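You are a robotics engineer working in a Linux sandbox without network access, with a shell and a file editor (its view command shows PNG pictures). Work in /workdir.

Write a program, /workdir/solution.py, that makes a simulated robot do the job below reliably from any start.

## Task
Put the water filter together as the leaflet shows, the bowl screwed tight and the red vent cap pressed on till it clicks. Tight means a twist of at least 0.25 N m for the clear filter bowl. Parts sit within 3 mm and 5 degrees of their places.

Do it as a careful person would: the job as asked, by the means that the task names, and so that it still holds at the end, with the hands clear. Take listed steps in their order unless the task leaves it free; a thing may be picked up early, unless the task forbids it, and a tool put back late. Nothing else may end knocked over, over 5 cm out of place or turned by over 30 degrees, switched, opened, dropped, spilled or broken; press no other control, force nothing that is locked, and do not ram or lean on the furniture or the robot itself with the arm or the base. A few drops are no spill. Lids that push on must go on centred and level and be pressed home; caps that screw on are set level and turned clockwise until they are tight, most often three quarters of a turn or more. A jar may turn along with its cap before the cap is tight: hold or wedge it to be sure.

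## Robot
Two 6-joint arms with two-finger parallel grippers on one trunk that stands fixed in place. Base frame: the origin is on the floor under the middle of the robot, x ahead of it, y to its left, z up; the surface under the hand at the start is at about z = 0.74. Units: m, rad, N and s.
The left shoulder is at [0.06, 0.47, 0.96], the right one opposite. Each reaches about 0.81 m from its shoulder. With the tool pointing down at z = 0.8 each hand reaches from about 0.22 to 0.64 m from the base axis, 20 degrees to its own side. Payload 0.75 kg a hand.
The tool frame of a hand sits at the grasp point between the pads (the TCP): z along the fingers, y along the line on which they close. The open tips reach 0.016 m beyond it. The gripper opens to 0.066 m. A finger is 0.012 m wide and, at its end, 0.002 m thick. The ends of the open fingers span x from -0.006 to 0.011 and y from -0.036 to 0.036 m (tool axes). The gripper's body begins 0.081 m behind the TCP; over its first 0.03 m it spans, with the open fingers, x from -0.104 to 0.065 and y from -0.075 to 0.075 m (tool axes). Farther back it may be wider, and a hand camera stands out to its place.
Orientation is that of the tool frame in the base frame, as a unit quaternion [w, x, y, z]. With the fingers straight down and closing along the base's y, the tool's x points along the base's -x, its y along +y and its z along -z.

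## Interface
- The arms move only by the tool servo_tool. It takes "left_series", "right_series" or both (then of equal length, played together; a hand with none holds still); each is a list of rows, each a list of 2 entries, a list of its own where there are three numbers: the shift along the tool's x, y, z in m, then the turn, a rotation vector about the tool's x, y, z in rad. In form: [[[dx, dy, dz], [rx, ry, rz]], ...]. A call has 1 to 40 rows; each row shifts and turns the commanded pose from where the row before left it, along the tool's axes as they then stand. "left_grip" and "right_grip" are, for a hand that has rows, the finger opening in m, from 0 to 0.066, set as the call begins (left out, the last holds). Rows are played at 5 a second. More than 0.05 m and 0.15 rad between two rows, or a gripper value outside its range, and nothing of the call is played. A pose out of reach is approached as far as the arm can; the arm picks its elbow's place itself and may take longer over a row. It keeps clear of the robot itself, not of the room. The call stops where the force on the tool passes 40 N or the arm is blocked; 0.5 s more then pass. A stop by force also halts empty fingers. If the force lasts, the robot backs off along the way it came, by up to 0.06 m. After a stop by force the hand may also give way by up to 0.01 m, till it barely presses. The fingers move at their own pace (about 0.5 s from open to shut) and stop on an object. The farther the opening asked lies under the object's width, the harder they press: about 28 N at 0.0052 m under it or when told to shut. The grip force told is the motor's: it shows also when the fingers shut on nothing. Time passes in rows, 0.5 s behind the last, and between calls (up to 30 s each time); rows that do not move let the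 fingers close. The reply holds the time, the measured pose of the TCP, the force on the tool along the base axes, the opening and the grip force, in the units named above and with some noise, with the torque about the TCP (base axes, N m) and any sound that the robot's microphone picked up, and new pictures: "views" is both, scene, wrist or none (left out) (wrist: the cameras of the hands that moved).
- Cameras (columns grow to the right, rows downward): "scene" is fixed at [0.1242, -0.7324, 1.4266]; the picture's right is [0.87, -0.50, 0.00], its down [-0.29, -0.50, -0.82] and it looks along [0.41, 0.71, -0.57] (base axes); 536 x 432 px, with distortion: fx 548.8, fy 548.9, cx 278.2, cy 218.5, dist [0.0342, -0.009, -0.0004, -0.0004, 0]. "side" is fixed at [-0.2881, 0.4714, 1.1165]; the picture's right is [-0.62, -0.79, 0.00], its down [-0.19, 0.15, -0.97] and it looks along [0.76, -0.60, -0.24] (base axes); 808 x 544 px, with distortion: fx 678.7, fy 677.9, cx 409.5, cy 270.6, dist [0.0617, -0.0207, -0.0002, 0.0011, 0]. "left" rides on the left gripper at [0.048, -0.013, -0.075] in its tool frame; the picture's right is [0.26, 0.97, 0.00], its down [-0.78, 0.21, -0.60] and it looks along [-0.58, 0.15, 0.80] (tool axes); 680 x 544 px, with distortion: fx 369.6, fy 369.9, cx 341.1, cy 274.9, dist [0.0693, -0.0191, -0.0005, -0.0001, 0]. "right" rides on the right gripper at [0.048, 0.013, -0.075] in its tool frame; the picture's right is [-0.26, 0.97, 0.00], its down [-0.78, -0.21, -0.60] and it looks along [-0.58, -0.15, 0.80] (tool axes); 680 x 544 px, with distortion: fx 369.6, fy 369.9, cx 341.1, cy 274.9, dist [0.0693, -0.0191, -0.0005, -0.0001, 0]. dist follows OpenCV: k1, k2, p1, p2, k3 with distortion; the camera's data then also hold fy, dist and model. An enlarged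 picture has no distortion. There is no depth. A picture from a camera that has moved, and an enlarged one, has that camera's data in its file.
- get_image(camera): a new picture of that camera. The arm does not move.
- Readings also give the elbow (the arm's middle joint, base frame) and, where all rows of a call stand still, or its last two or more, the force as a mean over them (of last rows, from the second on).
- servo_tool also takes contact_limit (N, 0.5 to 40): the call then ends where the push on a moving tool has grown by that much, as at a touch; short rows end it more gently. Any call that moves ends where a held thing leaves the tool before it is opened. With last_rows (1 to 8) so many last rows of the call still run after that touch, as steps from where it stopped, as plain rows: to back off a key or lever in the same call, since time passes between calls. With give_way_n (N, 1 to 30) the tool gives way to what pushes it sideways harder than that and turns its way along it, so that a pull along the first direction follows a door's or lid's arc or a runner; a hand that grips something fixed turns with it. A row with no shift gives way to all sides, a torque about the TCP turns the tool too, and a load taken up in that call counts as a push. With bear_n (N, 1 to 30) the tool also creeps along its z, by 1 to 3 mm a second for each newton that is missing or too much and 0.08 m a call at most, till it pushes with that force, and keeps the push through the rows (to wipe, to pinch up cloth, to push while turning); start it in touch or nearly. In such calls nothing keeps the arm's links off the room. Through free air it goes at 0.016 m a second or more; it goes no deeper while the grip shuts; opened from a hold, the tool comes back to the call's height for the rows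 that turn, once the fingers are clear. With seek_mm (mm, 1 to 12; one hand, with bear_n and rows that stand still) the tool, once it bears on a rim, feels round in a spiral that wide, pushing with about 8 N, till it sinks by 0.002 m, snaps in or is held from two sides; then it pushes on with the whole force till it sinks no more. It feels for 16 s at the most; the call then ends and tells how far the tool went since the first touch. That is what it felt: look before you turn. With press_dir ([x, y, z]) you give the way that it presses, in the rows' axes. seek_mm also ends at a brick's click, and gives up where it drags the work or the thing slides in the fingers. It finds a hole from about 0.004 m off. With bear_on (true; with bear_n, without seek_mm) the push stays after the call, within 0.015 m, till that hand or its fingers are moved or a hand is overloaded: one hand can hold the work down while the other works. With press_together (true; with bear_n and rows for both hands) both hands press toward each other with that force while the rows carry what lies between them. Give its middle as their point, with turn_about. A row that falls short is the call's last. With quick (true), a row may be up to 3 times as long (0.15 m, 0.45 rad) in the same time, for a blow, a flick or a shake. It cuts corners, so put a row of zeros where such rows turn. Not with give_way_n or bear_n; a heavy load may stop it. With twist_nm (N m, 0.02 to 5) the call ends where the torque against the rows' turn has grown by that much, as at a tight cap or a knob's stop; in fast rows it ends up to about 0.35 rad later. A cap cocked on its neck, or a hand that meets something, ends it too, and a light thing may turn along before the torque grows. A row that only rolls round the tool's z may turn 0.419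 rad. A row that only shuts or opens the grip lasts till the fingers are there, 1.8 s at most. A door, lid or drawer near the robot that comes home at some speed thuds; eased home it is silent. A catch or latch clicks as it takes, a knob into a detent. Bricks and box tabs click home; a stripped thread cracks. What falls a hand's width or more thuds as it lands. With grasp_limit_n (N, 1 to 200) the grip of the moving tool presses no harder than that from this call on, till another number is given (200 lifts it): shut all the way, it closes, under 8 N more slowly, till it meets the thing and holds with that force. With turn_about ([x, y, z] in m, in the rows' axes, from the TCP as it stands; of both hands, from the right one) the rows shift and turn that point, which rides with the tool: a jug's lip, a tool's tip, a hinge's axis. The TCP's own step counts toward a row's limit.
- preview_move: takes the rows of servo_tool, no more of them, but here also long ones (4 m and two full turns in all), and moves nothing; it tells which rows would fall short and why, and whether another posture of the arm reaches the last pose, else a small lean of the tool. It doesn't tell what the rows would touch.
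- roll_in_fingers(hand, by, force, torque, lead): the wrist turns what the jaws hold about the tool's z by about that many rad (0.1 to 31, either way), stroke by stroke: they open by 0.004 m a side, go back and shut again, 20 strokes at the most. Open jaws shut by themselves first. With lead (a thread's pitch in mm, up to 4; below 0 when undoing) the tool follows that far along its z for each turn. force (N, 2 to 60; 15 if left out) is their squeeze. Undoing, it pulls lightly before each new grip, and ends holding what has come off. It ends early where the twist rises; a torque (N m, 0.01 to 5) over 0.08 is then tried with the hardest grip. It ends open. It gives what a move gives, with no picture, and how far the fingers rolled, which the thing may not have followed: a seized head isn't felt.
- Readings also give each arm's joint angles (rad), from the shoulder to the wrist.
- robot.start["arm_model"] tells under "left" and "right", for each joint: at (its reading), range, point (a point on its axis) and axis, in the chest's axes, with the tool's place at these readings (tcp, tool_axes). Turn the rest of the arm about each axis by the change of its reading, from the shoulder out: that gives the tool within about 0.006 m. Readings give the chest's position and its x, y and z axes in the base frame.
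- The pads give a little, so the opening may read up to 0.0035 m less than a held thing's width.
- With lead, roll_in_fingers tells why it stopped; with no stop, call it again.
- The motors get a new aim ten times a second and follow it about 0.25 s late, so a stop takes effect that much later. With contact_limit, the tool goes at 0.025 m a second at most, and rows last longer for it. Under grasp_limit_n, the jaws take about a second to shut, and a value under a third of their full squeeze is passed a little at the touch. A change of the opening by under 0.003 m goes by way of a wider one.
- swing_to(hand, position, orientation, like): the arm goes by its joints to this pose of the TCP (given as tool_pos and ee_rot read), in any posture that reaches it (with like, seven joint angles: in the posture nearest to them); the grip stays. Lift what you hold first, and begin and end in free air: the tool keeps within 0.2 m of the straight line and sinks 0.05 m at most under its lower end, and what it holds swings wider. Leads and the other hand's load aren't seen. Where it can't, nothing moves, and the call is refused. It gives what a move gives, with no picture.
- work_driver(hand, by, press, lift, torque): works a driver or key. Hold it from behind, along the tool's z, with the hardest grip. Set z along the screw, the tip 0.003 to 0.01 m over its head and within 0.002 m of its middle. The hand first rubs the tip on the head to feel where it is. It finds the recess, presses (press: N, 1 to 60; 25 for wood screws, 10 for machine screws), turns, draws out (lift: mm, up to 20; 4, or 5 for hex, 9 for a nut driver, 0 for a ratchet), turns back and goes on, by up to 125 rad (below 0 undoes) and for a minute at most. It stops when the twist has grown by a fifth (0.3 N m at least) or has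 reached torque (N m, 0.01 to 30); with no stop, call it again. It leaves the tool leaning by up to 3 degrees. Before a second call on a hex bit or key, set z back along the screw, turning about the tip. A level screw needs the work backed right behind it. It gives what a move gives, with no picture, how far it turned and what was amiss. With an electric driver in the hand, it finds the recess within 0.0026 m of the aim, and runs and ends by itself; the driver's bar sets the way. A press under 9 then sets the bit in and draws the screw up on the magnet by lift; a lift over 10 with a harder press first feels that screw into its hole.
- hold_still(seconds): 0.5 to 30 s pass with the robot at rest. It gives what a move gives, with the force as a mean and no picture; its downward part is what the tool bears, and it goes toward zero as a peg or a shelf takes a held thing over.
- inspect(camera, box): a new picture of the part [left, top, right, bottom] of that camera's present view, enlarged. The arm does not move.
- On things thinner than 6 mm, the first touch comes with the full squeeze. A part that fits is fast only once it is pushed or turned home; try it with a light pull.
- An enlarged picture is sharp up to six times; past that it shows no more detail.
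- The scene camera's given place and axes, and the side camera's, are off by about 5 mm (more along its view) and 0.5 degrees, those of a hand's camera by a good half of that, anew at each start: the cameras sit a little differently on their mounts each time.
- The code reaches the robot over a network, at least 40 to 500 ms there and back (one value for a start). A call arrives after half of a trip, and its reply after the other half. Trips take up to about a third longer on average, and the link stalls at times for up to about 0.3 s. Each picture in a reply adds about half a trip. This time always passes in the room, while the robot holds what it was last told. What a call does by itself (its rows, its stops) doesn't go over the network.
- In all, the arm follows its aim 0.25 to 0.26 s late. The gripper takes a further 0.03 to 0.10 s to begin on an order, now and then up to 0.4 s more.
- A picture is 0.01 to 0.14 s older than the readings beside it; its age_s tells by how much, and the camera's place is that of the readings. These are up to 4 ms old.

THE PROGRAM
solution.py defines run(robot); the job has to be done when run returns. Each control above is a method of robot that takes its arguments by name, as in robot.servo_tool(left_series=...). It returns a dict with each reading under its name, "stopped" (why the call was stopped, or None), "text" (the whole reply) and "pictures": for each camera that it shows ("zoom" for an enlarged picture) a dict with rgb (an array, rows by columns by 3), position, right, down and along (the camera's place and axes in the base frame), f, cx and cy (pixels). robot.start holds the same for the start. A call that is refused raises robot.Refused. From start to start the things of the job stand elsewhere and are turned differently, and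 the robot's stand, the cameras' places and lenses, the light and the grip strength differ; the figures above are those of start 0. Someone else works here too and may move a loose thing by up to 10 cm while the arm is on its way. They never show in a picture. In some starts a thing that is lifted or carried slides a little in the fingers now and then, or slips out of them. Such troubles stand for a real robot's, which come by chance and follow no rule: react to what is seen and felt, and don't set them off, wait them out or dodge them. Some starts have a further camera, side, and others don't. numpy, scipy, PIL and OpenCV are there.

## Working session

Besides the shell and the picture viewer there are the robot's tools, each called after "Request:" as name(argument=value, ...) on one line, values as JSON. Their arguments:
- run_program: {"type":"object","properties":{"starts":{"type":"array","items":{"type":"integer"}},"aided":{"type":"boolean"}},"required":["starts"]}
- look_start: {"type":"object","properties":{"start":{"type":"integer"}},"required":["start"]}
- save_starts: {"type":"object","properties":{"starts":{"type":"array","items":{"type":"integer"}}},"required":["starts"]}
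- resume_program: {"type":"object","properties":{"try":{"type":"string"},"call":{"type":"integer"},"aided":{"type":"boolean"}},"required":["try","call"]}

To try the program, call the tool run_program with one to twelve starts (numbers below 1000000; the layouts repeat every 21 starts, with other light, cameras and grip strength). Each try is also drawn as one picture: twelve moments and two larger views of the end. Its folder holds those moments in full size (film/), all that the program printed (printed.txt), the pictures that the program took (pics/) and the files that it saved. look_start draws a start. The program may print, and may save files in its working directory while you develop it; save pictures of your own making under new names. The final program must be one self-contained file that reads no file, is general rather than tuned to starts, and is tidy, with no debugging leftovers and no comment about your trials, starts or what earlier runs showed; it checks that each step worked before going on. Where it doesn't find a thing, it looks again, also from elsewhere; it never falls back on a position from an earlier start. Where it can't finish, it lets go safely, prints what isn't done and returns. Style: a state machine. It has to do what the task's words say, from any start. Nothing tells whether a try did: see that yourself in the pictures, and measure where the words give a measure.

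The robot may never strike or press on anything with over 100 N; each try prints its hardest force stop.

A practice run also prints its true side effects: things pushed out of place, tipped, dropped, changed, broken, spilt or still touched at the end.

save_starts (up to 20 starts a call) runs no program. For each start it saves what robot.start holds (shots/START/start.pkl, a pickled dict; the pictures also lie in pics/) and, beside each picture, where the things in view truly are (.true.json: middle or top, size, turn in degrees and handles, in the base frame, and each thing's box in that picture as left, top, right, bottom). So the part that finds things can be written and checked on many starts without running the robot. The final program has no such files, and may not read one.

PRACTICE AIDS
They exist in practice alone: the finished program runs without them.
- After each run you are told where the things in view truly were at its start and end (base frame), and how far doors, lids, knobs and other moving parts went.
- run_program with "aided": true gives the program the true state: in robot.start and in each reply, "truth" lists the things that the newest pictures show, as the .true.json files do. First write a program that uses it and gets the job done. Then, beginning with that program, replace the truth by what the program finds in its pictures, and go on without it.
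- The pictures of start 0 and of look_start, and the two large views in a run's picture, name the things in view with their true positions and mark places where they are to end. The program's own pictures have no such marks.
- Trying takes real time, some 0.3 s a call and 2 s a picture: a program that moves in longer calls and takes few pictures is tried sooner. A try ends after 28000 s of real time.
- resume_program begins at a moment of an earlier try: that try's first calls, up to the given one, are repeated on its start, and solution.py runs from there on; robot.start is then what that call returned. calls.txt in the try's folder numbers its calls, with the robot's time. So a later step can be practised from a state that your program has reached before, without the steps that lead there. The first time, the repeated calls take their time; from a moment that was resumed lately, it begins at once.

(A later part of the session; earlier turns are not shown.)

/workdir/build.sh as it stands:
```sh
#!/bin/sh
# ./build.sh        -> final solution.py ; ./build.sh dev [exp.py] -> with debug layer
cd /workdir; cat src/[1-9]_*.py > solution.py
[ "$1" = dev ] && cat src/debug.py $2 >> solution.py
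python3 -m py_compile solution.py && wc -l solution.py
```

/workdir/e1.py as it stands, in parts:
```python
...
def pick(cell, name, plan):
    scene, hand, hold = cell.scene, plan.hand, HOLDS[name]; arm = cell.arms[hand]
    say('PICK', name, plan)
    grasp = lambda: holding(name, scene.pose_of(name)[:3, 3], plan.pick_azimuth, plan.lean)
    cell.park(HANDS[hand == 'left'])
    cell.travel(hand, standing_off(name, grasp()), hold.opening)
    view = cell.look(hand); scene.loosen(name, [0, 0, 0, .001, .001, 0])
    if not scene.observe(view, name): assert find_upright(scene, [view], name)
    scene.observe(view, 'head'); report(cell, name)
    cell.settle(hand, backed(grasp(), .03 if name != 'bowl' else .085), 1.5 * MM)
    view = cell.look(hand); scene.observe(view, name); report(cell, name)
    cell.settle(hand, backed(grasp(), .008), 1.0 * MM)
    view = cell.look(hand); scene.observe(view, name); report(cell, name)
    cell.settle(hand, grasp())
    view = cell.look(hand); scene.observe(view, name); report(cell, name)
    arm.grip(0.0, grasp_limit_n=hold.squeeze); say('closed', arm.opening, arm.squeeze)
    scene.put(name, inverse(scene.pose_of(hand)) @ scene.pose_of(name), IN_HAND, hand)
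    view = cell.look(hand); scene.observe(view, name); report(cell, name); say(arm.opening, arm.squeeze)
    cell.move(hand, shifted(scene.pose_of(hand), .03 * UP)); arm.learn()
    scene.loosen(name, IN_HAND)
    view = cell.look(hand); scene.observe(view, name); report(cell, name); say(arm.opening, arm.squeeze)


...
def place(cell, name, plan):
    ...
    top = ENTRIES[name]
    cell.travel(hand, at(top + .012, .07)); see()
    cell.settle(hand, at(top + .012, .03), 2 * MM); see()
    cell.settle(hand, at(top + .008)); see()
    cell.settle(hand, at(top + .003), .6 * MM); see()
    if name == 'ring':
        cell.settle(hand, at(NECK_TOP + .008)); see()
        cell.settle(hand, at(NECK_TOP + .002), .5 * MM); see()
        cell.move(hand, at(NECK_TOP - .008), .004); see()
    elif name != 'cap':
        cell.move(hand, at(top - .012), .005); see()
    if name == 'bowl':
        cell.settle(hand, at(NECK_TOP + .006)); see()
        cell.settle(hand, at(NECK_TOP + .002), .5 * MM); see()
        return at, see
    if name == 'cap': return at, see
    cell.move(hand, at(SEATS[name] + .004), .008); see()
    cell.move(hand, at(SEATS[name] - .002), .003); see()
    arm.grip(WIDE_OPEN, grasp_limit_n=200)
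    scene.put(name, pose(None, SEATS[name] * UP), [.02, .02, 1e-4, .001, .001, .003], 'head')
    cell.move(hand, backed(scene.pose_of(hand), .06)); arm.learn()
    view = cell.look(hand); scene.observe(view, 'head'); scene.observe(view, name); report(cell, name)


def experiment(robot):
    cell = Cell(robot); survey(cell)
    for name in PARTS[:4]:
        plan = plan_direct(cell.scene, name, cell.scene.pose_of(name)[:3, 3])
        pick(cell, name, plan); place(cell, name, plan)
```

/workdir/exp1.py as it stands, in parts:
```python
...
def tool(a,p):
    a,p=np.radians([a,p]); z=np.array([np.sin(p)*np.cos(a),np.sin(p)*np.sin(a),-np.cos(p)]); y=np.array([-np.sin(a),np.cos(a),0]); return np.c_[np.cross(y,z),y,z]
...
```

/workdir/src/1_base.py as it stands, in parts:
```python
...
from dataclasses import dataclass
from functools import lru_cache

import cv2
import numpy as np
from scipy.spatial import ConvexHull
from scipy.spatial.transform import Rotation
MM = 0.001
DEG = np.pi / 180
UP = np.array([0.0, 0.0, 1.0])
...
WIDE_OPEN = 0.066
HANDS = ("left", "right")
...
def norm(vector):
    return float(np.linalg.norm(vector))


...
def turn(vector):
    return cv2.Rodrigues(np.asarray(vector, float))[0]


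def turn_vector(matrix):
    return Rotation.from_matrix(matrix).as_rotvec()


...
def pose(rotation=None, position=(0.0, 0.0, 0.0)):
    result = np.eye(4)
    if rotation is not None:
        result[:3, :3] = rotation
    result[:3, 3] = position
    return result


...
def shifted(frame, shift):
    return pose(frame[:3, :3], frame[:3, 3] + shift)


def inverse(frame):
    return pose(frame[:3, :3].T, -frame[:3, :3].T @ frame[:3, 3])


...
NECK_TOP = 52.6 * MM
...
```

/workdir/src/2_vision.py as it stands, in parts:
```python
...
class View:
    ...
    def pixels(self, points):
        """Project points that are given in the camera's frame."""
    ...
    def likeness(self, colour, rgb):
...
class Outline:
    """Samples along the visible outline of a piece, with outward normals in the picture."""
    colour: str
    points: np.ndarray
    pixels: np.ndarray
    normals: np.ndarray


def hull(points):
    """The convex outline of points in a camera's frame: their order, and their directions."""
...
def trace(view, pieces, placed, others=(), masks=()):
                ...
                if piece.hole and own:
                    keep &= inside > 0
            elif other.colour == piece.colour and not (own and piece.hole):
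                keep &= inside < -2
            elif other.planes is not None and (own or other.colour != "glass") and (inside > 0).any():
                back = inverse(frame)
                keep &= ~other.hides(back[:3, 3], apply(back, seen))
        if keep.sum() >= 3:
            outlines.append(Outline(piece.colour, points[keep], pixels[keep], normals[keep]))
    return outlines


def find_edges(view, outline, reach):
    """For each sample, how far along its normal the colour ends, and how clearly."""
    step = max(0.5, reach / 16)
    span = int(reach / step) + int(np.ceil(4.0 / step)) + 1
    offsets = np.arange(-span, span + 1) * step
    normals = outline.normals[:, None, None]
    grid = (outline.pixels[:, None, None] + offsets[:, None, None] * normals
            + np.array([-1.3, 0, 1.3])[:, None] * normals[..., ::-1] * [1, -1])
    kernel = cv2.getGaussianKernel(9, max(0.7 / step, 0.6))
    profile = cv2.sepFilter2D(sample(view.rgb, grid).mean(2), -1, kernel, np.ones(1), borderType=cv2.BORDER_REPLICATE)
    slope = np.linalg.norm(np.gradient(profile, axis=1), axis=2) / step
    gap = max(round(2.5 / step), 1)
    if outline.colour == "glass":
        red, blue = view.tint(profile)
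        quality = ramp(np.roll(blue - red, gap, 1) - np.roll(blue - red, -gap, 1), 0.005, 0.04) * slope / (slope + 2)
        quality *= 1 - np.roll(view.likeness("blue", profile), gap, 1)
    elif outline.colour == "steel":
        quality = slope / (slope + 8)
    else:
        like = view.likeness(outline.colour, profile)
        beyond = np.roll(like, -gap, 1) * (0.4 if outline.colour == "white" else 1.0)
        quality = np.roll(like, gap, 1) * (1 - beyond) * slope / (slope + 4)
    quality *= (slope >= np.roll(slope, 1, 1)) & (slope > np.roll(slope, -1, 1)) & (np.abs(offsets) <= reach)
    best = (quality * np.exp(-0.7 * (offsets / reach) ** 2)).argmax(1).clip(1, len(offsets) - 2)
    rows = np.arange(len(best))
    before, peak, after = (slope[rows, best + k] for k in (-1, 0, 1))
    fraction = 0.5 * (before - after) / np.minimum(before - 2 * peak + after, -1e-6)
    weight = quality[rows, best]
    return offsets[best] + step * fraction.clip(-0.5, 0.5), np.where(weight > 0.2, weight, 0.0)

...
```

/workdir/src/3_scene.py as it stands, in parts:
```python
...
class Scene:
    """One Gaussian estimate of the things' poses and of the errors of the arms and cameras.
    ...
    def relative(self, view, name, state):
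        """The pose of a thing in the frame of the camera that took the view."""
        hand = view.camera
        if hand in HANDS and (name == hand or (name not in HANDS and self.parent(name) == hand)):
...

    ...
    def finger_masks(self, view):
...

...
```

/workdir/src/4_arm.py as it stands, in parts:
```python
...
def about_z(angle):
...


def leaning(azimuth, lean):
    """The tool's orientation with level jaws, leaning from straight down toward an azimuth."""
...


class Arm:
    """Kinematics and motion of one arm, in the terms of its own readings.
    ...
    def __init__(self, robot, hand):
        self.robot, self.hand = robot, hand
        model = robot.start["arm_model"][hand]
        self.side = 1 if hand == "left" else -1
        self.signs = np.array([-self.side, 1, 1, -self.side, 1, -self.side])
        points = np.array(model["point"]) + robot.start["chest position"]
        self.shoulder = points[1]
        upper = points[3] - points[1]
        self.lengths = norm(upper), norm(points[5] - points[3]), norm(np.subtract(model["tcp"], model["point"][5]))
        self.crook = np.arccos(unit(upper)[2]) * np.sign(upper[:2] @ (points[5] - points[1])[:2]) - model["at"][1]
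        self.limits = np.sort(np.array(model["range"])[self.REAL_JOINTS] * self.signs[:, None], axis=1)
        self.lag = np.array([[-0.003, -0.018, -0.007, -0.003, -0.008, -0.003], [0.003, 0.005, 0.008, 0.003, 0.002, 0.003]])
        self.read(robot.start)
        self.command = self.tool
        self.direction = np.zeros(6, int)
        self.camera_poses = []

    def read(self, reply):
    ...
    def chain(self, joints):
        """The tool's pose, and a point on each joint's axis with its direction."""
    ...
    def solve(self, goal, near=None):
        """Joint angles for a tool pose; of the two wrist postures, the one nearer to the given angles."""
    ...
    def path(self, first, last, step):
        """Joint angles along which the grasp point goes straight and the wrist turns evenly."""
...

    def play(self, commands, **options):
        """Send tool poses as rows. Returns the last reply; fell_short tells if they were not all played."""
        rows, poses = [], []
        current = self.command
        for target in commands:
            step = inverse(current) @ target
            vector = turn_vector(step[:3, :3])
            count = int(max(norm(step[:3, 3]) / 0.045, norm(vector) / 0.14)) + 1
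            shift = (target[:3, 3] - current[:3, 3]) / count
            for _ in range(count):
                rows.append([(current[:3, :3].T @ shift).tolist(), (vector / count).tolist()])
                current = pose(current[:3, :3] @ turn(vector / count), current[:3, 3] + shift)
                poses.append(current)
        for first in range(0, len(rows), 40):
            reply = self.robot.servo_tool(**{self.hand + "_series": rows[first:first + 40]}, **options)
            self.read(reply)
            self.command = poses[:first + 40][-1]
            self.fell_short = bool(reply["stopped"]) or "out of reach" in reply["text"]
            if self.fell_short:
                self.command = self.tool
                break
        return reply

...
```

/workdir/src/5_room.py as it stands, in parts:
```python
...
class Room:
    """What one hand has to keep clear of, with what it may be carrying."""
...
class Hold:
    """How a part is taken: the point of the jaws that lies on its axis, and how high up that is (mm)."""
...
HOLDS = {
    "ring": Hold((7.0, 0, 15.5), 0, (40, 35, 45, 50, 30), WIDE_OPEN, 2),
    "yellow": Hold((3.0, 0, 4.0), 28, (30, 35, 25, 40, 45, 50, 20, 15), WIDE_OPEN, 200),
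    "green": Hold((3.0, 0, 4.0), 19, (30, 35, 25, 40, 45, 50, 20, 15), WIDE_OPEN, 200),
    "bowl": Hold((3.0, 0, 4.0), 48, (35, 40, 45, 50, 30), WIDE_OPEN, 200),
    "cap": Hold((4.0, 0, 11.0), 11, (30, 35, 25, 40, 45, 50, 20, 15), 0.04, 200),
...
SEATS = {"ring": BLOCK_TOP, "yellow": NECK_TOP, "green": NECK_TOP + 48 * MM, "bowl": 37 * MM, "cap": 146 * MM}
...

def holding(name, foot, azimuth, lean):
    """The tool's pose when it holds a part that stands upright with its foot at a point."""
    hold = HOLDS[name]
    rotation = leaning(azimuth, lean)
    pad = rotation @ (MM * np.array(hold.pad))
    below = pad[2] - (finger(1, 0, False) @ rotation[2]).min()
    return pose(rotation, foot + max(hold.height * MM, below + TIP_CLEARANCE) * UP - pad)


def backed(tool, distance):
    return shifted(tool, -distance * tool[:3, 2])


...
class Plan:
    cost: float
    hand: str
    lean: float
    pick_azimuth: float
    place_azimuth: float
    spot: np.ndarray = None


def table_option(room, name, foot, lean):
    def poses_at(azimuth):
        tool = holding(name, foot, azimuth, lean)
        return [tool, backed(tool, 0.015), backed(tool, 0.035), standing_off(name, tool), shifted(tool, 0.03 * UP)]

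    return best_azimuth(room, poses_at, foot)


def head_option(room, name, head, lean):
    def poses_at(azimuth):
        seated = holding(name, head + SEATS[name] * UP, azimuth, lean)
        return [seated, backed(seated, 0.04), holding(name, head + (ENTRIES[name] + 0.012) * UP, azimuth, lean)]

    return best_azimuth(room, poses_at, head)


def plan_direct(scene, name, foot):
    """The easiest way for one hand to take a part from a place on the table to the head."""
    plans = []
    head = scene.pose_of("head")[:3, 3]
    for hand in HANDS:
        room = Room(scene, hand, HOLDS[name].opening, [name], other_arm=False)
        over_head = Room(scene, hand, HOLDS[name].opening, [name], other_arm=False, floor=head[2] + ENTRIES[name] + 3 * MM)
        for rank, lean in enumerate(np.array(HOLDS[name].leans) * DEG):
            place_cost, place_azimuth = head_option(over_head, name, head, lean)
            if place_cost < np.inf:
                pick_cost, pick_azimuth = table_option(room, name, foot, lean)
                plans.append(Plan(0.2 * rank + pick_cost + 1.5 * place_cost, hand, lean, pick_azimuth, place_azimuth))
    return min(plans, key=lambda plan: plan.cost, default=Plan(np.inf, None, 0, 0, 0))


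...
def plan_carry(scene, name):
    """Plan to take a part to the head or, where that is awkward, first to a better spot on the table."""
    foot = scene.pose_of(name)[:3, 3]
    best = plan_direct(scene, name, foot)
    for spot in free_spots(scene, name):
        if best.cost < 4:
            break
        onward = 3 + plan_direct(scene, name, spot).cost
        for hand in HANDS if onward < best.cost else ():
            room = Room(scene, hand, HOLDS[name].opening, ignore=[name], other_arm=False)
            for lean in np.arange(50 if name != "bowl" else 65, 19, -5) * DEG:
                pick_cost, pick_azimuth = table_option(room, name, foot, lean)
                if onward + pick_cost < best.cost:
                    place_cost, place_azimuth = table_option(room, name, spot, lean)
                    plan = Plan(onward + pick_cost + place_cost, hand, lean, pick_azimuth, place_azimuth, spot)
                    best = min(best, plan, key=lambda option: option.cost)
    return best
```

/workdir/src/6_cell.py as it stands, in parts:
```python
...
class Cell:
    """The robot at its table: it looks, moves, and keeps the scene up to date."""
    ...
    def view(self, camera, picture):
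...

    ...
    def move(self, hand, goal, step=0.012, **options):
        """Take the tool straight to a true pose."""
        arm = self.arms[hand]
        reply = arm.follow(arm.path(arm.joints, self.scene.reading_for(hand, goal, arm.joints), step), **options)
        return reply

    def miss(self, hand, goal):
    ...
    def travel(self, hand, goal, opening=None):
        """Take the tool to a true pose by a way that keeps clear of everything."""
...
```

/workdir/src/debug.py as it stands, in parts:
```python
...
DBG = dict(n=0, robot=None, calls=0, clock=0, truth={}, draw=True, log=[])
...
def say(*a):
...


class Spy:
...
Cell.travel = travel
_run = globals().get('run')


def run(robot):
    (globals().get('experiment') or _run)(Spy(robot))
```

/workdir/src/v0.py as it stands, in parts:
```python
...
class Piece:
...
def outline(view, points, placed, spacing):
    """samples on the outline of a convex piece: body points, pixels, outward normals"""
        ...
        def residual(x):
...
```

```bash
cd /workdir
python3 - <<'E'
p='src/4_arm.py'; s=open(p).read()
a=s.index('    def play(self'); 
s=s[:a]+'''    def sync(self):
        """Make sure of the commanded pose, by swinging to where the tool already is."""
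        joints = self.joints + self.lags(self.joints).mean(0)
        goal = self.chain(joints)[0]
        like = np.insert(joints * self.signs, 2, 0.0)
        try:
            self.read(self.robot.swing_to(hand=self.hand, position=goal[:3, 3].round(4).tolist(), like=like.tolist(),
                                          orientation=np.roll(Rotation.from_matrix(goal[:3, :3]).as_quat(), 1).tolist()))
        except self.robot.Refused:
            return
        self.command, self.synced = goal, True

    def play(self, commands, **options):
        """Send tool poses as rows, and keep track of the commanded pose."""
        rows, poses = [], []
        current = self.command
        for target in commands:
            step = inverse(current) @ target
            count = int(max(norm(step[:3, 3]) / 0.045, norm(turn_vector(step[:3, :3])) / 0.14)) + 1
            for left in range(count, 0, -1):
                step = inverse(current) @ target
                shift, vector = (step[:3, 3] / left).round(4), (turn_vector(step[:3, :3]) / left).round(4)
                rows.append([shift.tolist(), vector.tolist()])
                current = current @ pose(turn(vector), shift)
                poses.append(current)
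        for first in range(0, len(rows), 40):
            reply = self.robot.servo_tool(**{self.hand + "_series": rows[first:first + 40]}, **options)
            self.read(reply)
            self.command = poses[:first + 40][-1]
            self.fell_short = bool(reply["stopped"]) or "out of reach" in reply["text"]
            if self.fell_short:
                self.command, self.synced = self.chain(self.joints + self.lags(self.joints).mean(0))[0], False
                break
        return reply

    def lags(self, joints):
        """How far the aims must lie from the joints to keep them turning backward, and forward."""
        return self.lag

    def follow(self, path, **options):
        """Move along joint angles, leading each joint by what its friction holds it back, then relax.

        The robot ignores very small changes of a command, so the last aim is stepped to from aside.
        """
        before, aims = self.joints, []
        self.moving = np.zeros(6, bool)
        for joints in path:
            moving = np.abs(joints - before) * self.LEVERS > 0.15 * MM
            self.direction = np.where(moving, joints > before, self.direction).astype(int)
            self.moving |= moving
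            before = np.where(moving, joints, before)
            lags = self.lags(joints)
            aims.append(joints + np.where(self.moving, lags[self.direction, np.arange(6)], lags.mean(0)))
        self.aim, rest = aims[-1], path[-1] + lags.mean(0)
        aside = np.array([0, -0.007 if self.direction[1] else 0.007, 0, 0, 0, 0])
        aims[-1:] = [self.aim + aside, self.aim, self.aim, self.aim, rest + aside, rest]
        return self.play([self.chain(aim)[0] for aim in aims], **options)

    def learn(self):
        """After a move through free air, note how far each joint stayed behind its aim."""
        if not self.fell_short:
            index = self.direction, np.arange(6)
            error = np.clip(self.aim - self.joints - self.lags(self.joints)[index], -0.02, 0.02) * self.moving
            self.lag[index] += 0.5 * error
            self.lag += 0.25 * error

    def grip(self, opening, **options):
        return self.play([self.command] * 2, **{self.hand + "_grip": opening}, **options)
'''
s=s.replace("self.lag = np.array([[-0.003, -0.018, -0.007, -0.003, -0.008, -0.003], [0.003, 0.005, 0.008, 0.003, 0.002, 0.003]])","self.lag = np.array([[-0.0025, -0.030, -0.019, -0.003, -0.004, -0.003], [0.0025, -0.003, -0.005, 0.003, 0.003, 0.003]])")
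s=s.replace("        self.command = self.tool\n        self.direction","        self.command, self.synced = self.tool, False\n        self.direction")
open(p,'w').write(s)
p='src/6_cell.py'; s=open(p).read()
s=s.replace('''        arm = self.arms[hand]
        room = Room(''','''        arm = self.arms[hand]
        if not arm.synced:
            arm.sync()
        room = Room(''')
open(p,'w').write(s)
p='src/debug.py'; s=open(p).read()
s=s.replace('''_run = globals().get('run')


def run(robot):
    (globals().get('experiment') or _run)(Spy(robot))''','''_learn = Arm.learn


def learn(self):
    DBG['log'].append(('lag', self.hand, self.joints.copy(), self.aim.copy(), self.direction.copy(), self.moving.copy(), self.lags(self.joints).copy(), self.fell_short, self.synced))
    _learn(self)


Arm.learn = learn
_fit_outline = fit_outline


def measure(self, view, name, pieces=None, *a, **kw):
    r = _measure0(self, view, name, pieces, *a, **kw)
    if r and name not in HANDS and not pieces:
        DBG['log'].append(('fit', DBG['calls'], view.camera, float(view.rgb[::3, ::3].sum(dtype=float)), view.cast, name, self.relative(view, name, self.state), r[2],
                           {o: self.relative(view, o, self.state) for o in self.anchors if o != name}, self.finger_masks(view), r[0].support, r[0].change))
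    return r


_measure0 = _measure; _measure = Scene.measure = measure
_run = globals().get('run')


def run(robot):
    try: (globals().get('experiment') or _run)(Spy(robot))
    finally: pickle.dump(DBG['log'], open('log.pkl', 'wb'))''')
open(p,'w').write(s)

p='src/5_room.py'; s=open(p).read()
s=s.replace('''    "ring": Hold((7.0, 0, 15.5), 0, (40, 35, 45, 50, 30), WIDE_OPEN, 2),''','''    "ring": Hold((6.5, 27.6, 15.5), 0, (25, 30, 20, 35, 40, 45, 50, 15), 0.018, 200),''')
s=s.replace('''def holding(name, foot, azimuth, lean):''','''def holding(name, foot, azimuth, lean, side):''')
s=s.replace("pad = rotation @ (MM * np.array(hold.pad))","pad = rotation @ (MM * np.array(hold.pad) * [1, side, 1])")
s=s.replace('''    lean: float
    pick''','''    lean: float
    side: int
    pick''')
s=s.replace("def table_option(room, name, foot, lean):","def table_option(room, name, foot, lean, side):").replace("tool = holding(name, foot, azimuth, lean)","tool = holding(name, foot, azimuth, lean, side)")
s=s.replace("def head_option(room, name, head, lean):","def head_option(room, name, head, lean, side):").replace("seated = holding(name, head + SEATS[name] * UP, azimuth, lean)","seated = holding(name, head + max(SEATS[name], NECK_TOP * (name == \"ring\")) * UP, azimuth, lean, side)").replace("* UP, azimuth, lean)]","* UP, azimuth, lean, side)]")
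s=s.replace('''        for rank, lean in enumerate(np.array(HOLDS[name].leans) * DEG):
            place_cost, place_azimuth = head_option(over_head, name, head, lean)
            if place_cost < np.inf:
                pick_cost, pick_azimuth = table_option(room, name, foot, lean)
                plans.append(Plan(0.2 * rank + pick_cost + 1.5 * place_cost, hand, lean, pick_azimuth, place_azimuth))
    return min(plans, key=lambda plan: plan.cost, default=Plan(np.inf, None, 0, 0, 0))''','''        for (rank, lean), side in product(enumerate(np.array(HOLDS[name].leans) * DEG), sides_of(name)):
            place_cost, place_azimuth = head_option(over_head, name, head, lean, side)
            if place_cost < np.inf:
                pick_cost, pick_azimuth = table_option(room, name, foot, lean, side)
                plans.append(Plan(0.2 * rank + pick_cost + 1.5 * place_cost, hand, lean, side, pick_azimuth, place_azimuth))
    return min(plans, key=lambda plan: plan.cost, default=Plan(np.inf, None, 0, 0, 0, 0))''')
s=s.replace('''            for lean in np.arange(50 if name != "bowl" else 65, 19, -5) * DEG:
                pick_cost, pick_azimuth = table_option(room, name, foot, lean)''','''            for lean, side in product(np.arange(50 if name != "bowl" else 65, 19, -5) * DEG, sides_of(name)):
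                pick_cost, pick_azimuth = table_option(room, name, foot, lean, side)''')
s=s.replace("table_option(room, name, spot, lean)","table_option(room, name, spot, lean, side)").replace("hand, lean, pick_azimuth, place_azimuth, spot)","hand, lean, side, pick_azimuth, place_azimuth, spot)")
s=s.replace('''def backed(tool''','''def sides_of(name):
    """The ring is taken by its wall, so that it stays round, and may then lie to either side."""
    return (1, -1) if HOLDS[name].pad[1] else (1,)


def backed(tool''')
open(p,'w').write(s)
p='src/1_base.py'; s=open(p).read()
s=s.replace("from functools import lru_cache","from functools import lru_cache\nfrom itertools import product").replace("from scipy.spatial import","from scipy.ndimage import maximum_filter1d\nfrom scipy.spatial import")
open(p,'w').write(s)
p='src/2_vision.py'; s=open(p).read()
s=s.replace('''    span = int(reach / step) + int(np.ceil(4.0 / step)) + 1''','''    stripe = int(outline.stripe / step / 2)
    span = int(reach / step) + int(np.ceil(4.0 / step)) + 2 * stripe + 1''')
s=s.replace('''        like = view.likeness(outline.colour, profile)
        beyond = np.roll(like, -gap, 1) * (0.4 if outline.colour == "white" else 1.0)
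        quality = np.roll(like, gap, 1) * (1 - beyond) * slope / (slope + 4)''','''        like = maximum_filter1d(view.likeness(outline.colour, profile), 2 * stripe + 1, axis=1)
        beyond = np.roll(like, -gap - stripe, 1) * (0.4 if outline.colour == "white" else 1.0)
        quality = np.roll(like, gap + stripe, 1) * (1 - beyond) * slope / (slope + 4)''')
s=s.replace('''    normals: np.ndarray

''','''    normals: np.ndarray
    stripe: float

''')
s=s.replace('''            outlines.append(Outline(piece.colour, points[keep], pixels[keep], normals[keep]))''','''            stripe = 2 * MM * view.focal[0] / seen[:, 2].mean() if piece.colour in ("yellow", "green") else 0.0
            outlines.append(Outline(piece.colour, points[keep], pixels[keep], normals[keep], stripe))''')
s=s.replace('''"""Samples along the visible outline of a piece, with outward normals in the picture."""''','''"""Samples along the visible outline of a piece, with outward normals and the width of printed stripes."""''')
open(p,'w').write(s)
p='e1.py'; s=open(p).read()
s=s.replace("plan.pick_azimuth, plan.lean)","plan.pick_azimuth, plan.lean, plan.side)")
s=s.replace('''        cell.move(hand, at(NECK_TOP - .008), .004); see()
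''','''        cell.move(hand, at(NECK_TOP - .001), .004); see()
''')
s=s.replace('''    cell.move(hand, at(SEATS[name] + .004), .008); see()
    cell.move(hand, at(SEATS[name] - .002), .003); see()
    arm.grip(WIDE_OPEN, grasp_limit_n=200)''','''    if name != 'ring':
        cell.move(hand, at(SEATS[name] + .004), .008); see()
        cell.move(hand, at(SEATS[name] - .002), .003); see()
    arm.grip(HOLDS[name].opening)''')
s=s.replace("arm.grip(0.0, grasp_limit_n=hold.squeeze)","arm.grip(0.0)")
s=s.replace('''        pick(cell, name, plan); place(cell, name, plan)
''','''        pick(cell, name, plan); r = place(cell, name, plan)
    at, see = r
    cell.move(plan.hand, at(NECK_TOP - .004), .003); see()
    cell.move(plan.hand, at(NECK_TOP - .012), .003); see()
''')
open('e1.py','w').write(s)
E
./build.sh dev e1.py
```

```text
1505 solution.py
```

Request:
run_program(starts=[1], aided=true)

```text
start 1: the program crashed; ended at 144 s after 63 calls; force stops 0; side effects: none; picture: runs/011_start1/film.png
truly, at the start (base frame, m): black seal ring middle [0.425, -0.067, 0.744], turned 76.0 degrees; yellow softener cartridge middle [0.362, -0.223, 0.764], turned 169.0 degrees; green carbon cartridge middle [0.48, 0.314, 0.756], turned 60.0 degrees; clear filter bowl middle [0.584, -0.244, 0.799], turned -175.0 degrees; red vent cap middle [0.516, 0.242, 0.748], turned 163.0 degrees
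truly, at the end (base frame, m): black seal ring middle [0.515, -0.043, 0.79], turned 65.0 degrees; yellow softener cartridge middle [0.362, -0.223, 0.764], turned 169.0 degrees; green carbon cartridge middle [0.48, 0.314, 0.756], turned 60.0 degrees; clear filter bowl middle [0.584, -0.244, 0.799], turned -175.0 degrees; red vent cap middle [0.516, 0.242, 0.748], turned 163.0 degrees
 F [ 3  3 -1] M [-0.09  0.15 -0.04] op 2.9/31
[ 58 130.2]    !! servo_tool None ['stops so far: 1']
[ 58 130.2]      obs ring right ok sup 0.73 n 115 sur 0.2 d(mm) [-0.1 -0.1  0. ] rot 0.1
[ 58 130.2]      obs head right NO sup 0.58 n 103 sur 1.6 d(mm) [-0.4  0.2  0.1] rot 0.1
[ 58 130.2]   >> ring est [511.6 -43.2 800.9] tilt 0.9 foot-head [-5.5  9.1 56.9] | true(58) [515. -41. 801.] tilt 1 yaw 73.0
[ 59 132.0]    !! servo_tool None ['stops so far: 1']
[ 60 135.1]    !! servo_tool None ['stops so far: 1']
[ 60 135.1]    mv right to [470. -40. 871.] err [-1.2 -0.3 -0.1] deg [ 0.   0.1 -0. ] aim-q [-128  -26    3  -14    8   34] F [-1  0 -2] M [ 0.25 -0.21 -0.05] op 18.0/0
[ 61 136.3]    !! servo_tool None ['stops so far: 1']
[ 61 136.3]      obs head right ok sup 0.82 n 161 sur 1.0 d(mm) [ 0.1  0.2 -0.1] rot 0.1
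[ 61 136.3]      obs ring right NO sup 0.04 n 4 sur 0.4 d(mm) [-0.1  0.4  0.4] rot 0.1
[ 61 136.3]   >> ring est [517.  -52.1 773.4] tilt 0.0 foot-head [ 0.   0.  29.4] | true(61) [515. -43. 790.] tilt 35 yaw 65.0
[ 61 136.3] PICK yellow Plan(cost=np.float64(0.6738255481589328), hand='right', lean=np.float64(0.5235987755982988), side=1, pick_azimuth=np.float64(1.2081386381472394), place_azimuth=np.float64(0.7402146164109029), spot=None)
[ 62 138.6]    !! swing_to None ['stops so far: 1']
[ 63 143.8]    !! servo_tool None ['stops so far: 1']
Traceback (most recent call last):
  File "solution.py", line 1422, in run
    try: (globals().get('experiment') or _run)(Spy(robot))
         ~~~~~~~~~~~~~~~~~~~~~~~~~~~~~~~~~~~~~^^^^^^^^^^^^
  File "solution.py", line 1502, in experiment
    pick(cell, name, plan); r = place(cell, name, plan)
    ~~~~^^^^^^^^^^^^^^^^^^
  File "solution.py", line 1440, in pick
    cell.travel(hand, standing_off(name, grasp()), hold.opening)
    ~~~~~~~~~~~^^^^^^^^^^^^^^^^^^^^^^^^^^^^^^^^^^^^^^^^^^^^^^^^^
  File "solution.py", line 1391, in travel
    t = time.process_time(); r = _travel(self, hand, goal, *a, **kw); T = self.scene.pose_of(hand); arm = self.arms[hand]
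                                 ~~~~~~~^^^^^^^^^^^^^^^^^^^^^^^^^^^^
  File "solution.py", line 1292, in travel
    raise Trouble("the %s arm did not get there (%s)" % (hand, reply["stopped"]))
<run_path>.Trouble: the right arm did not get there (None)
```

```bash
cd /workdir; grep -v "obs\|stops so far: 1'\]" runs/011_start1/printed.txt | sed -n '7,70p' | cut -c1-220; cat runs/011_start1/calls.txt | tail -32 | tr '\n' ';'
```

```text
[  0   0.0] PICK ring Plan(cost=np.float64(0.024228151678621926), hand='right', lean=np.float64(0.4363323129985824), side=-1, pick_azimuth=np.float64(0.8365741742284869), place_azimuth=np.float64(0.7412928026524386), spo
[  2  14.2]    travel left to [ 330.  330. 1000.] err [1.9 0.2 4.5] deg [-0.4 -0.9  0.2] q [-0.45 -0.27  2.06 -0.03  1.15  0.18] op 65.9 cpu 0.0
[  4  19.5]    travel right to [384. -69. 814.] err [1.4 1.  0.4] deg [-0.1 -0.3  0. ] q [ 0.9   0.54  1.74 -0.05  0.42  0.06] op 17.6 cpu 0.1
[  5  20.6]   >> ring est [422.1 -68.5 744. ] tilt 0.0 foot-head [-95.3 -16.7   0. ] | true(5) [425. -67. 744.] tilt 0 yaw 76.0
[  6  23.6]    mv right to [393. -60. 787.] err [0.8 1.8 2.1] deg [ 0.3 -0.  -0.3] aim-q [ -4  -4 -12   2  -7  -2] F [3 3 0] M [-0.1   0.19 -0.05] op 17.6/0
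[  7  25.8]    mv right to [393. -60. 787.] err [ 0.4 -0.4 -0.9] deg [-0.  -0.1 -0.2] aim-q [ -3  -6   0  10  -4 -19] F [ 4  4 -1] M [-0.24  0.24 -0.08] op 17.6/0
[  8  26.9]   >> ring est [422.4 -68.4 744. ] tilt 0.0 foot-head [-95.2 -16.7   0. ] | true(8) [425. -67. 744.] tilt 0 yaw 76.0
[  9  29.5]    mv right to [399. -53. 767.] err [0.1 1.  0.3] deg [0.3 0.1 0. ] aim-q [ -3  -6 -12  -4  -2  -7] F [-1 -2  0] M [ 0.07 -0.12  0.09] op 17.6/0
[ 10  31.6]    mv right to [399. -53. 767.] err [-1.2  0.9 -0.2] deg [0.  0.2 0.4] aim-q [  1 -32   2  -9   2  15] F [-1  0 -1] M [ 0.   -0.07  0.07] op 17.6/0
[ 11  33.8]    mv right to [399. -53. 767.] err [-0.1 -1.1 -0.6] deg [-0.3 -0.2 -0. ] aim-q [ -4 -31  -2  10  -2  -2] F [-2 -2 -1] M [ 0.1  -0.15  0.07] op 17.6/0
[ 12  35.9]    mv right to [399. -53. 767.] err [0.7 0.2 0.1] deg [-0.  -0.1 -0.2] aim-q [ -4  -7 -11   5   1 -17] F [2 2 0] M [-0.24  0.23 -0.03] op 17.6/0
[ 13  37.0]   >> ring est [422.3 -68.6 744. ] tilt 0.0 foot-head [-95.1 -16.7   0. ] | true(13) [425. -67. 744.] tilt 0 yaw 76.0
[ 14  39.5]    mv right to [401. -51. 760.] err [-0.4 -0.9  0.3] deg [-0.1  0.1  0.1] aim-q [ -3  -4 -15   2  -4 -11] F [0 0 0] M [-0.18  0.22 -0.09] op 17.6/0
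[ 15  41.6]    mv right to [401. -51. 760.] err [1.1 0.6 0.5] deg [ 0.  -0.1 -0.2] aim-q [  1  -6 -10  15  -5  -8] F [2 2 0] M [-0.24  0.24 -0.07] op 17.6/0
[ 16  43.7]    mv right to [401. -51. 760.] err [ 0.1 -0.9 -0.8] deg [-0.1 -0.1 -0.2] aim-q [ -1 -32  -2  15  -3 -26] F [-4 -5 -1] M [ 0.26 -0.11 -0.01] op 17.6/0
[ 17  45.8]    mv right to [401. -51. 760.] err [0.7 1.3 0.8] deg [ 0.3 -0.2  0.1] aim-q [ -1 -32  -9   9   5 -19] F [2 1 0] M [ 0.28 -0.12 -0.03] op 17.6/0
[ 18  48.0]    mv right to [401. -51. 760.] err [ 0.  -0.8 -0.5] deg [-0.3  0.1 -0.1] aim-q [ -1 -20   1  22  -2 -15] F [2 1 1] M [-0.26  0.24 -0.04] op 17.6/0
[ 19  50.1]    mv right to [401. -51. 760.] err [-0.4 -0.5 -0.7] deg [0.  0.1 0.1] aim-q [ -2 -32  -2   5  -2 -13] F [-1 -2  0] M [ 0.24 -0.25  0.1 ] op 17.6/0
[ 20  51.2]   >> ring est [422.3 -68.6 744. ] tilt 0.0 foot-head [-95.1 -16.7   0. ] | true(20) [425. -67. 744.] tilt 0 yaw 76.0
[ 21  53.0] closed 0.0029 30.7
[ 22  54.2]   >> ring est [423.  -67.2 744.8] tilt 2.3 foot-head [-94.3 -15.5   0.8] | true(22) [425. -65. 745.] tilt 2 yaw 78.0
[ 22  54.2] 0.0029 30.7
[ 23  57.1]    mv right to [401. -50. 790.] err [-1.4 -0.  -2.7] deg [-0.1  0.3  0.4] aim-q [  2 -37  -2  -6   1   1] F [ 0  0 -4] M [ 0.15 -0.18  0.05] op 2.9/31
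[ 24  58.2]   >> ring est [421.6 -67.1 772.3] tilt 2.5 foot-head [-95.7 -15.4  28.3] | true(24) [424. -65. 773.] tilt 2 yaw 79.0
[ 24  58.2] 0.0029 30.5
[ 25  62.2]    travel right to [445. -81. 909.] err [0.1 0.4 0.4] deg [ 0.1 -0.   0.1] q [ 0.78  0.45  1.51  0.05  0.71 -0.02] op 2.9 cpu 0.1
[ 26  63.3]   >> ring est [465.8 -98.8 893.1] tilt 0.1 foot-head [-51.5 -46.9 149.1] | true(26) [468. -97. 894.] tilt 0 yaw 73.0
[ 27  66.5]    mv right to [475. -54. 909.] err [-0.5 -0.6 -0.4] deg [-0.   0.3  0.2] aim-q [ -1  -7 -11  -2  -1   4] F [2 2 0] M [-0.29  0.17  0.07] op 2.9/30
[ 28  67.7]   >> ring est [494.5 -72.3 892.5] tilt 0.1 foot-head [-22.8 -20.6 148.5] | true(28) [497. -70. 893.] tilt 0 yaw 73.0
[ 29  70.7]    mv right to [497. -33. 905.] err [-1.4  1.7 -1.9] deg [0.2 0.1 0.2] aim-q [ -3  -8 -16   9   7  -3] F [8 6 1] M [-0.19  0.33  0.02] op 2.9/31
[ 30  72.8]    mv right to [497. -33. 905.] err [-1.   1.2 -1. ] deg [0.2 0.3 0.1] aim-q [ -4 -38 -12   4   4  -1] F [8 8 0] M [-0.07  0.22  0.02] op 2.9/31
[ 31  74.9]    mv right to [497. -33. 905.] err [-0.3 -1.7 -3. ] deg [-0.2  0.2 -0. ] aim-q [ -1 -37 -12   4   3   1] F [ 0  0 -2] M [ 0.22 -0.16 -0.04] op 2.9/30
[ 32  77.2]    mv right to [497. -33. 905.] err [-0.1 -1.1  0.4] deg [-0.3  0.3 -0.1] aim-q [  3 -24 -10   6  -5  -3] F [ 2  2 -1] M [-0.19  0.11  0.02] op 2.9/31
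[ 33  79.3]    mv right to [497. -33. 905.] err [ 0.5 -0.3  0.8] deg [-0.1 -0.  -0. ] aim-q [  3 -37  -5  -7  -4   1] F [ 1  2 -1] M [ 0.02 -0.17  0.01] op 2.9/31
[ 34  81.4]    mv right to [497. -33. 905.] err [ 0.7 -0.   0.4] deg [ 0.  -0.1  0.3] aim-q [  4 -23  -5  -9  -2   6] F [-2 -1 -1] M [ 0.07 -0.21 -0.05] op 2.9/31
[ 35  82.5]   >> ring est [518.1 -51.5 889.3] tilt 0.4 foot-head [  0.7   0.2 145.4] | true(35) [520. -50. 890.] tilt 0 yaw 73.0
[ 36  85.1]    mv right to [497. -33. 900.] err [-0.7  0.4 -1.4] deg [-0.2  0.1  0.3] aim-q [ -2 -11  -4 -10  -5   3] F [ 1  0 -1] M [-0.28  0.21 -0.01] op 2.9/31
[ 37  87.2]    mv right to [497. -33. 900.] err [-0.3 -0.  -2.8] deg [-0.  -0.  -0.2] aim-q [ -3 -40 -11   8   4  -3] F [ 8  8 -1] M [ 0.02  0.06 -0.02] op 2.9/32
[ 38  89.4]    mv right to [497. -33. 900.] err [ 0.3 -0.7 -0.7] deg [-0.3 -0.1 -0. ] aim-q [ -3 -40 -13  -3  -1  -2] F [6 7 0] M [-0.26  0.24  0.03] op 2.9/31
[ 39  91.5]    mv right to [497. -33. 900.] err [-0.3 -0.4 -0.6] deg [-0.1  0.   0.1] aim-q [ -3 -25 -15  -4   1   1] F [-6 -4 -4] M [ 0.21 -0.29  0.03] op 2.9/31
[ 40  93.6]    mv right to [497. -33. 900.] err [0.1 0.6 0.4] deg [ 0.1 -0.  -0. ] aim-q [  0 -11 -13   2   0  -2] F [ 3  4 -2] M [-0.17  0.08  0.03] op 2.9/31
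[ 41  95.8]    mv right to [497. -33. 900.] err [0.3 0.8 0.6] deg [ 0.3 -0.2 -0. ] aim-q [ -3 -39 -11   1   7  -1] F [ 7  5 -2] M [ 0.01 -0.02  0.04] op 2.9/32
[ 42  96.9]   >> ring est [517.7 -50.9 884.2] tilt 0.4 foot-head [  0.2   0.9 140.2] | true(42) [519. -49. 885.] tilt 1 yaw 72.0
[ 43 100.7]    mv right to [497. -33. 821.] err [-5.4  7.1  3. ] deg [ 0.3 -0.4  0.8] aim-q [-18  -6 -12  -3   8  -1] F [ 8 10 -1] M [-0.35  0.22  0.02] op 2.9/31
[ 44 102.8]    mv right to [497. -33. 821.] err [-5.6  6.9  2.8] deg [ 0.3 -0.3  1. ] aim-q [-27  -3 -15  -8   4   5] F [ 6  9 -1] M [-0.34  0.09  0.07] op 2.9/31
[ 45 104.9]    mv right to [497. -33. 821.] err [-5.9  6.1  2.7] deg [ 0.  -0.2  1.1] aim-q [-37   1 -14   7   0   4] F [-7 -4  0] M [-0.05 -0.01 -0.02] op 2.9/31
[ 46 107.1]    mv right to [497. -33. 821.] err [-5.7  6.9  0.3] deg [-0.   0.2  0.6] aim-q [-48  -5  -1   6  -3  -2] F [2 7 0] M [-0.28  0.05 -0.08] op 2.9/31
[ 47 109.2]    mv right to [497. -33. 821.] err [-6.4  6.1  0.7] deg [0.1 0.1 1. ] aim-q [-58 -35  -3  -6  -4   7] F [0 5 2] M [-0.36  0.01 -0.02] op 2.9/31
[ 48 111.3]    mv right to [497. -33. 821.] err [-6.3  6.2  0.7] deg [0.1 0.1 0.9] aim-q [-68  -3  -7   1  -6   6] F [-10  -1  -1] M [ 0.12 -0.62 -0.12] op 2.9/31
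[ 49 112.5]   >> ring est [510.8 -45.4 805.6] tilt 0.3 foot-head [-6.4  6.6 61.6] | true(49) [513. -43. 806.] tilt 1 yaw 73.0
[ 50 115.0]    mv right to [497. -33. 814.] err [-5.   7.9  5.4] deg [ 0.4 -0.7  1.2] aim-q [-79   5  -3   3   0  13] F [ 0 10  3] M [-0.57 -0.13  0.03] op 2.9/31
[ 51 117.2]    mv right to [497. -33. 814.] err [-5.2  8.   5. ] deg [ 0.6 -0.5  1.3] aim-q [-89  10  -8 -11   4  25] F [-8  1  4] M [-0.34 -0.29  0.01] op 2.9/31
[ 52 119.3]    mv right to [497. -33. 814.] err [-4.9  8.3  4. ] deg [ 0.7 -0.3  1.1] aim-q [-99  12  -4  -8   7  33] F [ 0 10  8] M [-0.62 -0.54 -0.15] op 2.9/31
[ 53 121.5]    mv right to [497. -33. 814.] err [-4.8  7.9  3.9] deg [ 0.3 -0.5  1.1] aim-q [-110   14    2   -7    7   37] F [-4  7  6] M [-0.46 -0.56 -0.05] op 2.9/32
[ 54 123.7]    mv right to [497. -33. 814.] err [-4.7  7.8  3.8] deg [ 0.3 -0.5  1.1] aim-q [-120   16    5   -8    8   42] F [ 0 14  8] M [-0.76 -0.37 -0.1 ] op 2.9/31
[ 55 125.8]    mv right to [497. -33. 814.] err [-5.   7.8  3.9] deg [ 0.3 -0.4  1.1] aim-q [-131   18   10  -10    7   48] F [-4 10  8] M [-0.71 -0.45  0.02] op 2.9/31
[ 56 126.9]   >> ring est [512.3 -43.8 802.7] tilt 0.7 foot-head [-4.8  8.4 58.7] | true(56) [515. -41. 803.] tilt 1 yaw 73.0
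[ 57 129.1]    !! servo_tool stopped in row 4 (right hand): the arm was blocked (hand on something outside); the commanded pose is now the measured one ['stops so far: 1', 'stopped in row 4 (right hand): the arm was bloc
[ 57 129.1]    mv right to [497. -33. 811.] err [-6.   8.5  5.2] deg [ 0.6 -0.5  1.3] aim-q [-142   26    6  -17    9   59] F [ 3  3 -1] M [-0.09  0.15 -0.04] op 2.9/31
[ 58 130.2]   >> ring est [511.6 -43.2 800.9] tilt 0.9 foot-head [-5.5  9.1 56.9] | true(58) [515. -41. 801.] tilt 1 yaw 73.0
[ 60 135.1]    mv right to [470. -40. 871.] err [-1.2 -0.3 -0.1] deg [ 0.   0.1 -0. ] aim-q [-128  -26    3  -14    8   34] F [-1  0 -2] M [ 0.25 -0.21 -0.05] op 18.0/0
[ 61 136.3]   >> ring est [517.  -52.1 773.4] tilt 0.0 foot-head [ 0.   0.  29.4] | true(61) [515. -43. 790.] tilt 35 yaw 65.0
[ 61 136.3] PICK yellow Plan(cost=np.float64(0.6738255481589328), hand='right', lean=np.float64(0.5235987755982988), side=1, pick_azimuth=np.float64(1.2081386381472394), place_azimuth=np.float64(0.7402146164109029), spot
Traceback (most recent call last):
32 77.2 s servo_tool;33 79.3 s servo_tool;34 81.4 s servo_tool;35 82.5 s servo_tool;36 85.1 s servo_tool;37 87.2 s servo_tool;38 89.4 s servo_tool;39 91.5 s servo_tool;40 93.6 s servo_tool;41 95.8 s servo_tool;42 96.9 s servo_tool;43 100.7 s servo_tool;44 102.8 s servo_tool;45 104.9 s servo_tool;46 107.1 s servo_tool;47 109.2 s servo_tool;48 111.3 s servo_tool;49 112.5 s servo_tool;50 115.0 s servo_tool;51 117.2 s servo_tool;52 119.3 s servo_tool;53 121.5 s servo_tool;54 123.7 s servo_tool;55 125.8 s servo_tool;56 126.9 s servo_tool;57 129.1 s servo_tool;58 130.2 s servo_tool;59 132.0 s servo_tool;60 135.1 s servo_tool;61 136.3 s servo_tool;62 138.6 s swing_to;63 143.8 s servo_tool;
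```

```bash
cd /workdir
cat > e2.py <<'E'


def experiment(robot):
    cell = Cell(robot); arm = cell.arms['right']; rng = np.random.default_rng(0)
    for lean, place in ((30, [.47, -.10, .90]), (40, [.47, -.10, .88])):
        goal = pose(leaning(42 * DEG, lean * DEG), place); lag = arm.lag.copy()
        cell.travel('right', goal); arm.lag = lag.copy(); say('pitch', arm.joints[4])
        B = about_z(42 * DEG); mid = lag.mean(0); ix = np.arange(6); sh = np.eye(6)[1]
        def play(aims): arm.play([arm.chain(a)[0] for a in aims])
        def series(tag, f, n=10):
            E = []
            for k in range(n):
                g = shifted(goal, rng.uniform(-2, 2, 3) * MM); f(arm.solve(g), g)
                E.append(np.r_[B.T @ (arm.tool[:3, 3] - g[:3, 3]) / MM, B.T @ turn_vector(arm.tool[:3, :3] @ g[:3, :3].T) * 1e3])
            E = np.array(E); say('%-22s' % tag, 'mean', E.mean(0).round(1), 'sd', E.std(0).round(2))
        def direct(q, g, n, d):
            up = (q > arm.joints).astype(int); aim = q + lag[up, ix]; s = -d * sh if up[1] else d * sh
            play([aim + s, aim] * n + [aim, aim])
        def runup(q, g, off, relax, n=3, hold=2):
            up = (off < 0).astype(int); aim = q + lag[up, ix]
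            play([q + off + lag[1 - up, ix]] * 2 + [aim + off * s for s in np.linspace(1, 0, n + 1)] + [aim] * hold + ([q + mid] if relax == 1 else [aim - sh * .012] if relax else []))
        def vertical(q, g, h):
            off = arm.solve(shifted(g, h * UP)) - q; off[[0, 3, 5]] = [.006, .012, .012]; runup(q, g, off, 0)
        series('follow', lambda q, g: arm.follow([q]))
        series('direct 1x7', lambda q, g: direct(q, g, 1, .007))
        series('direct 4x7', lambda q, g: direct(q, g, 4, .007))
        series('direct 4x20', lambda q, g: direct(q, g, 4, .02))
        off = np.array([.008, -.02, .015, .02, .02, .02])
        series('runup', lambda q, g: runup(q, g, off, 0))
        series('runup 1 row', lambda q, g: runup(q, g, off, 0, 1))
        series('runup relax', lambda q, g: runup(q, g, off, 1))
        series('runup relax sh', lambda q, g: runup(q, g, off, 2))
        series('vertical', lambda q, g: vertical(q, g, .012))
E
./build.sh dev e2.py
```

```text
1456 solution.py
```

Request:
run_program(starts=[1], aided=true)

```text
start 1: the program ran to its end; ended at 456 s after 183 calls; force stops 0; side effects: none; picture: runs/012_start1/film.png
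truly, at the start (base frame, m): black seal ring middle [0.425, -0.067, 0.744], turned 76.0 degrees; yellow softener cartridge middle [0.362, -0.223, 0.764], turned 169.0 degrees; green carbon cartridge middle [0.48, 0.314, 0.756], turned 60.0 degrees; clear filter bowl middle [0.584, -0.244, 0.799], turned -175.0 degrees; red vent cap middle [0.516, 0.242, 0.748], turned 163.0 degrees
truly, at the end (base frame, m): black seal ring middle [0.425, -0.067, 0.744], turned 76.0 degrees; yellow softener cartridge middle [0.362, -0.223, 0.764], turned 169.0 degrees; green carbon cartridge middle [0.48, 0.314, 0.756], turned 60.0 degrees; clear filter bowl middle [0.584, -0.244, 0.799], turned -175.0 degrees; red vent cap middle [0.516, 0.242, 0.748], turned 163.0 degrees; leaflet middle [0.76, -0.049, 0.873], turned -94.0 degrees
[  0   0.0]      obs right right ok sup 0.62 n 119 sur 3.0 d(mm) [-2.   0.7  1.9] rot 0.4
[  0   0.0]      obs left left ok sup 0.61 n 118 sur 1.6 d(mm) [-0.4 -0.6  1.1] rot 0.3
[  2   5.3]    travel right to [ 470. -100.  900.] err [ 1.6  0.4 -0.3] deg [-0.1  0.  -0.2] q [0.73 0.44 1.58 0.01 0.6  0.  ] op 65.9 cpu 0.0
[  2   5.3] pitch 0.596809742912373
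[ 12  26.5] follow                 mean [ 0.7  0.1 -0.2 -1.5  0.8 -0.3] sd [0.78 0.72 0.85 1.26 2.75 2.62]
[ 22  43.8] direct 1x7             mean [ 0.5  0.  -0.9 -0.4  1.7  0.3] sd [0.9  0.5  1.14 2.13 3.33 2.57]
[ 32  73.0] direct 4x7             mean [ 0.3  0.2 -1.   0.7  1.4 -0.1] sd [1.57 0.58 1.79 2.62 5.6  3.29]
[ 42 102.3] direct 4x20            mean [ 0.4  0.2 -1.   0.   2.   0.7] sd [1.21 1.09 2.09 1.57 4.67 2.91]
[ 52 127.5] runup                  mean [ 1.5 -0.5  0.5 -2.4 -1.9  3.1] sd [0.72 0.36 0.57 2.43 2.53 1.33]
[ 62 148.8] runup 1 row            mean [ 1.6 -0.6  0.2 -3.4 -1.5  2.7] sd [1.08 0.52 0.79 3.02 2.88 3.06]
[ 72 176.0] runup relax            mean [ 1.5 -0.   0.3 -1.8 -3.3  3.3] sd [0.5  0.64 0.73 1.35 2.65 2.03]
[ 82 203.3] runup relax sh         mean [ 2.4 -0.7  1.4 -5.7 -6.5  5.6] sd [0.46 0.7  0.7  1.27 1.9  3.27]
[ 92 228.6] vertical               mean [ 0.4 -0.1 -0.7 -3.5 -1.2  6.1] sd [0.53 0.55 0.61 2.79 1.98 1.5 ]
[ 93 231.3]    travel right to [ 470. -100.  880.] err [ 0.8  0.3 -0.3] deg [-0.   0.1  0.3] q [ 0.73  0.43  1.77  0.04  0.25 -0.04] op 65.9 cpu 0.0
[ 93 231.3] pitch 0.2545020998540094
[103 252.6] follow                 mean [ 0.9  0.1 -0.4 -1.6 -2.4  4. ] sd [0.79 0.52 1.11 2.1  2.55 2.86]
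[113 269.8] direct 1x7             mean [ 0.8  0.3 -1.  -1.1  0.9  4.2] sd [0.9  0.36 1.55 2.01 4.39 2.62]
[123 299.0] direct 4x7             mean [ 1.   0.4 -0.4 -2.2 -1.3  4.8] sd [0.84 0.72 1.27 2.56 2.37 1.46]
[133 328.3] direct 4x20            mean [ 0.6  0.5 -0.6 -0.6 -2.2  2.5] sd [1.56 0.86 1.89 1.82 4.27 2.67]
[143 353.7] runup                  mean [ 1.6  0.1  0.6 -4.  -5.   9.1] sd [0.41 0.42 0.39 1.52 2.44 2.08]
[153 374.9] runup 1 row            mean [ 0.8  0.1  0.1 -5.1 -5.8 10. ] sd [0.61 0.57 0.73 2.25 1.85 2.25]
[163 402.6] runup relax            mean [ 1.1  0.2  0.  -2.1 -5.9 10.3] sd [0.56 0.69 0.63 2.05 1.95 3.98]
[173 430.1] runup relax sh         mean [  2.3  -0.8   1.2  -4.9 -11.6  11.5] sd [0.49 0.84 0.62 1.85 1.81 4.45]
[183 455.4] vertical               mean [ 0.6  0.3 -0.6 -4.2 -7.2 12.8] sd [0.39 0.7  0.25 1.93 1.14 2.12]
```

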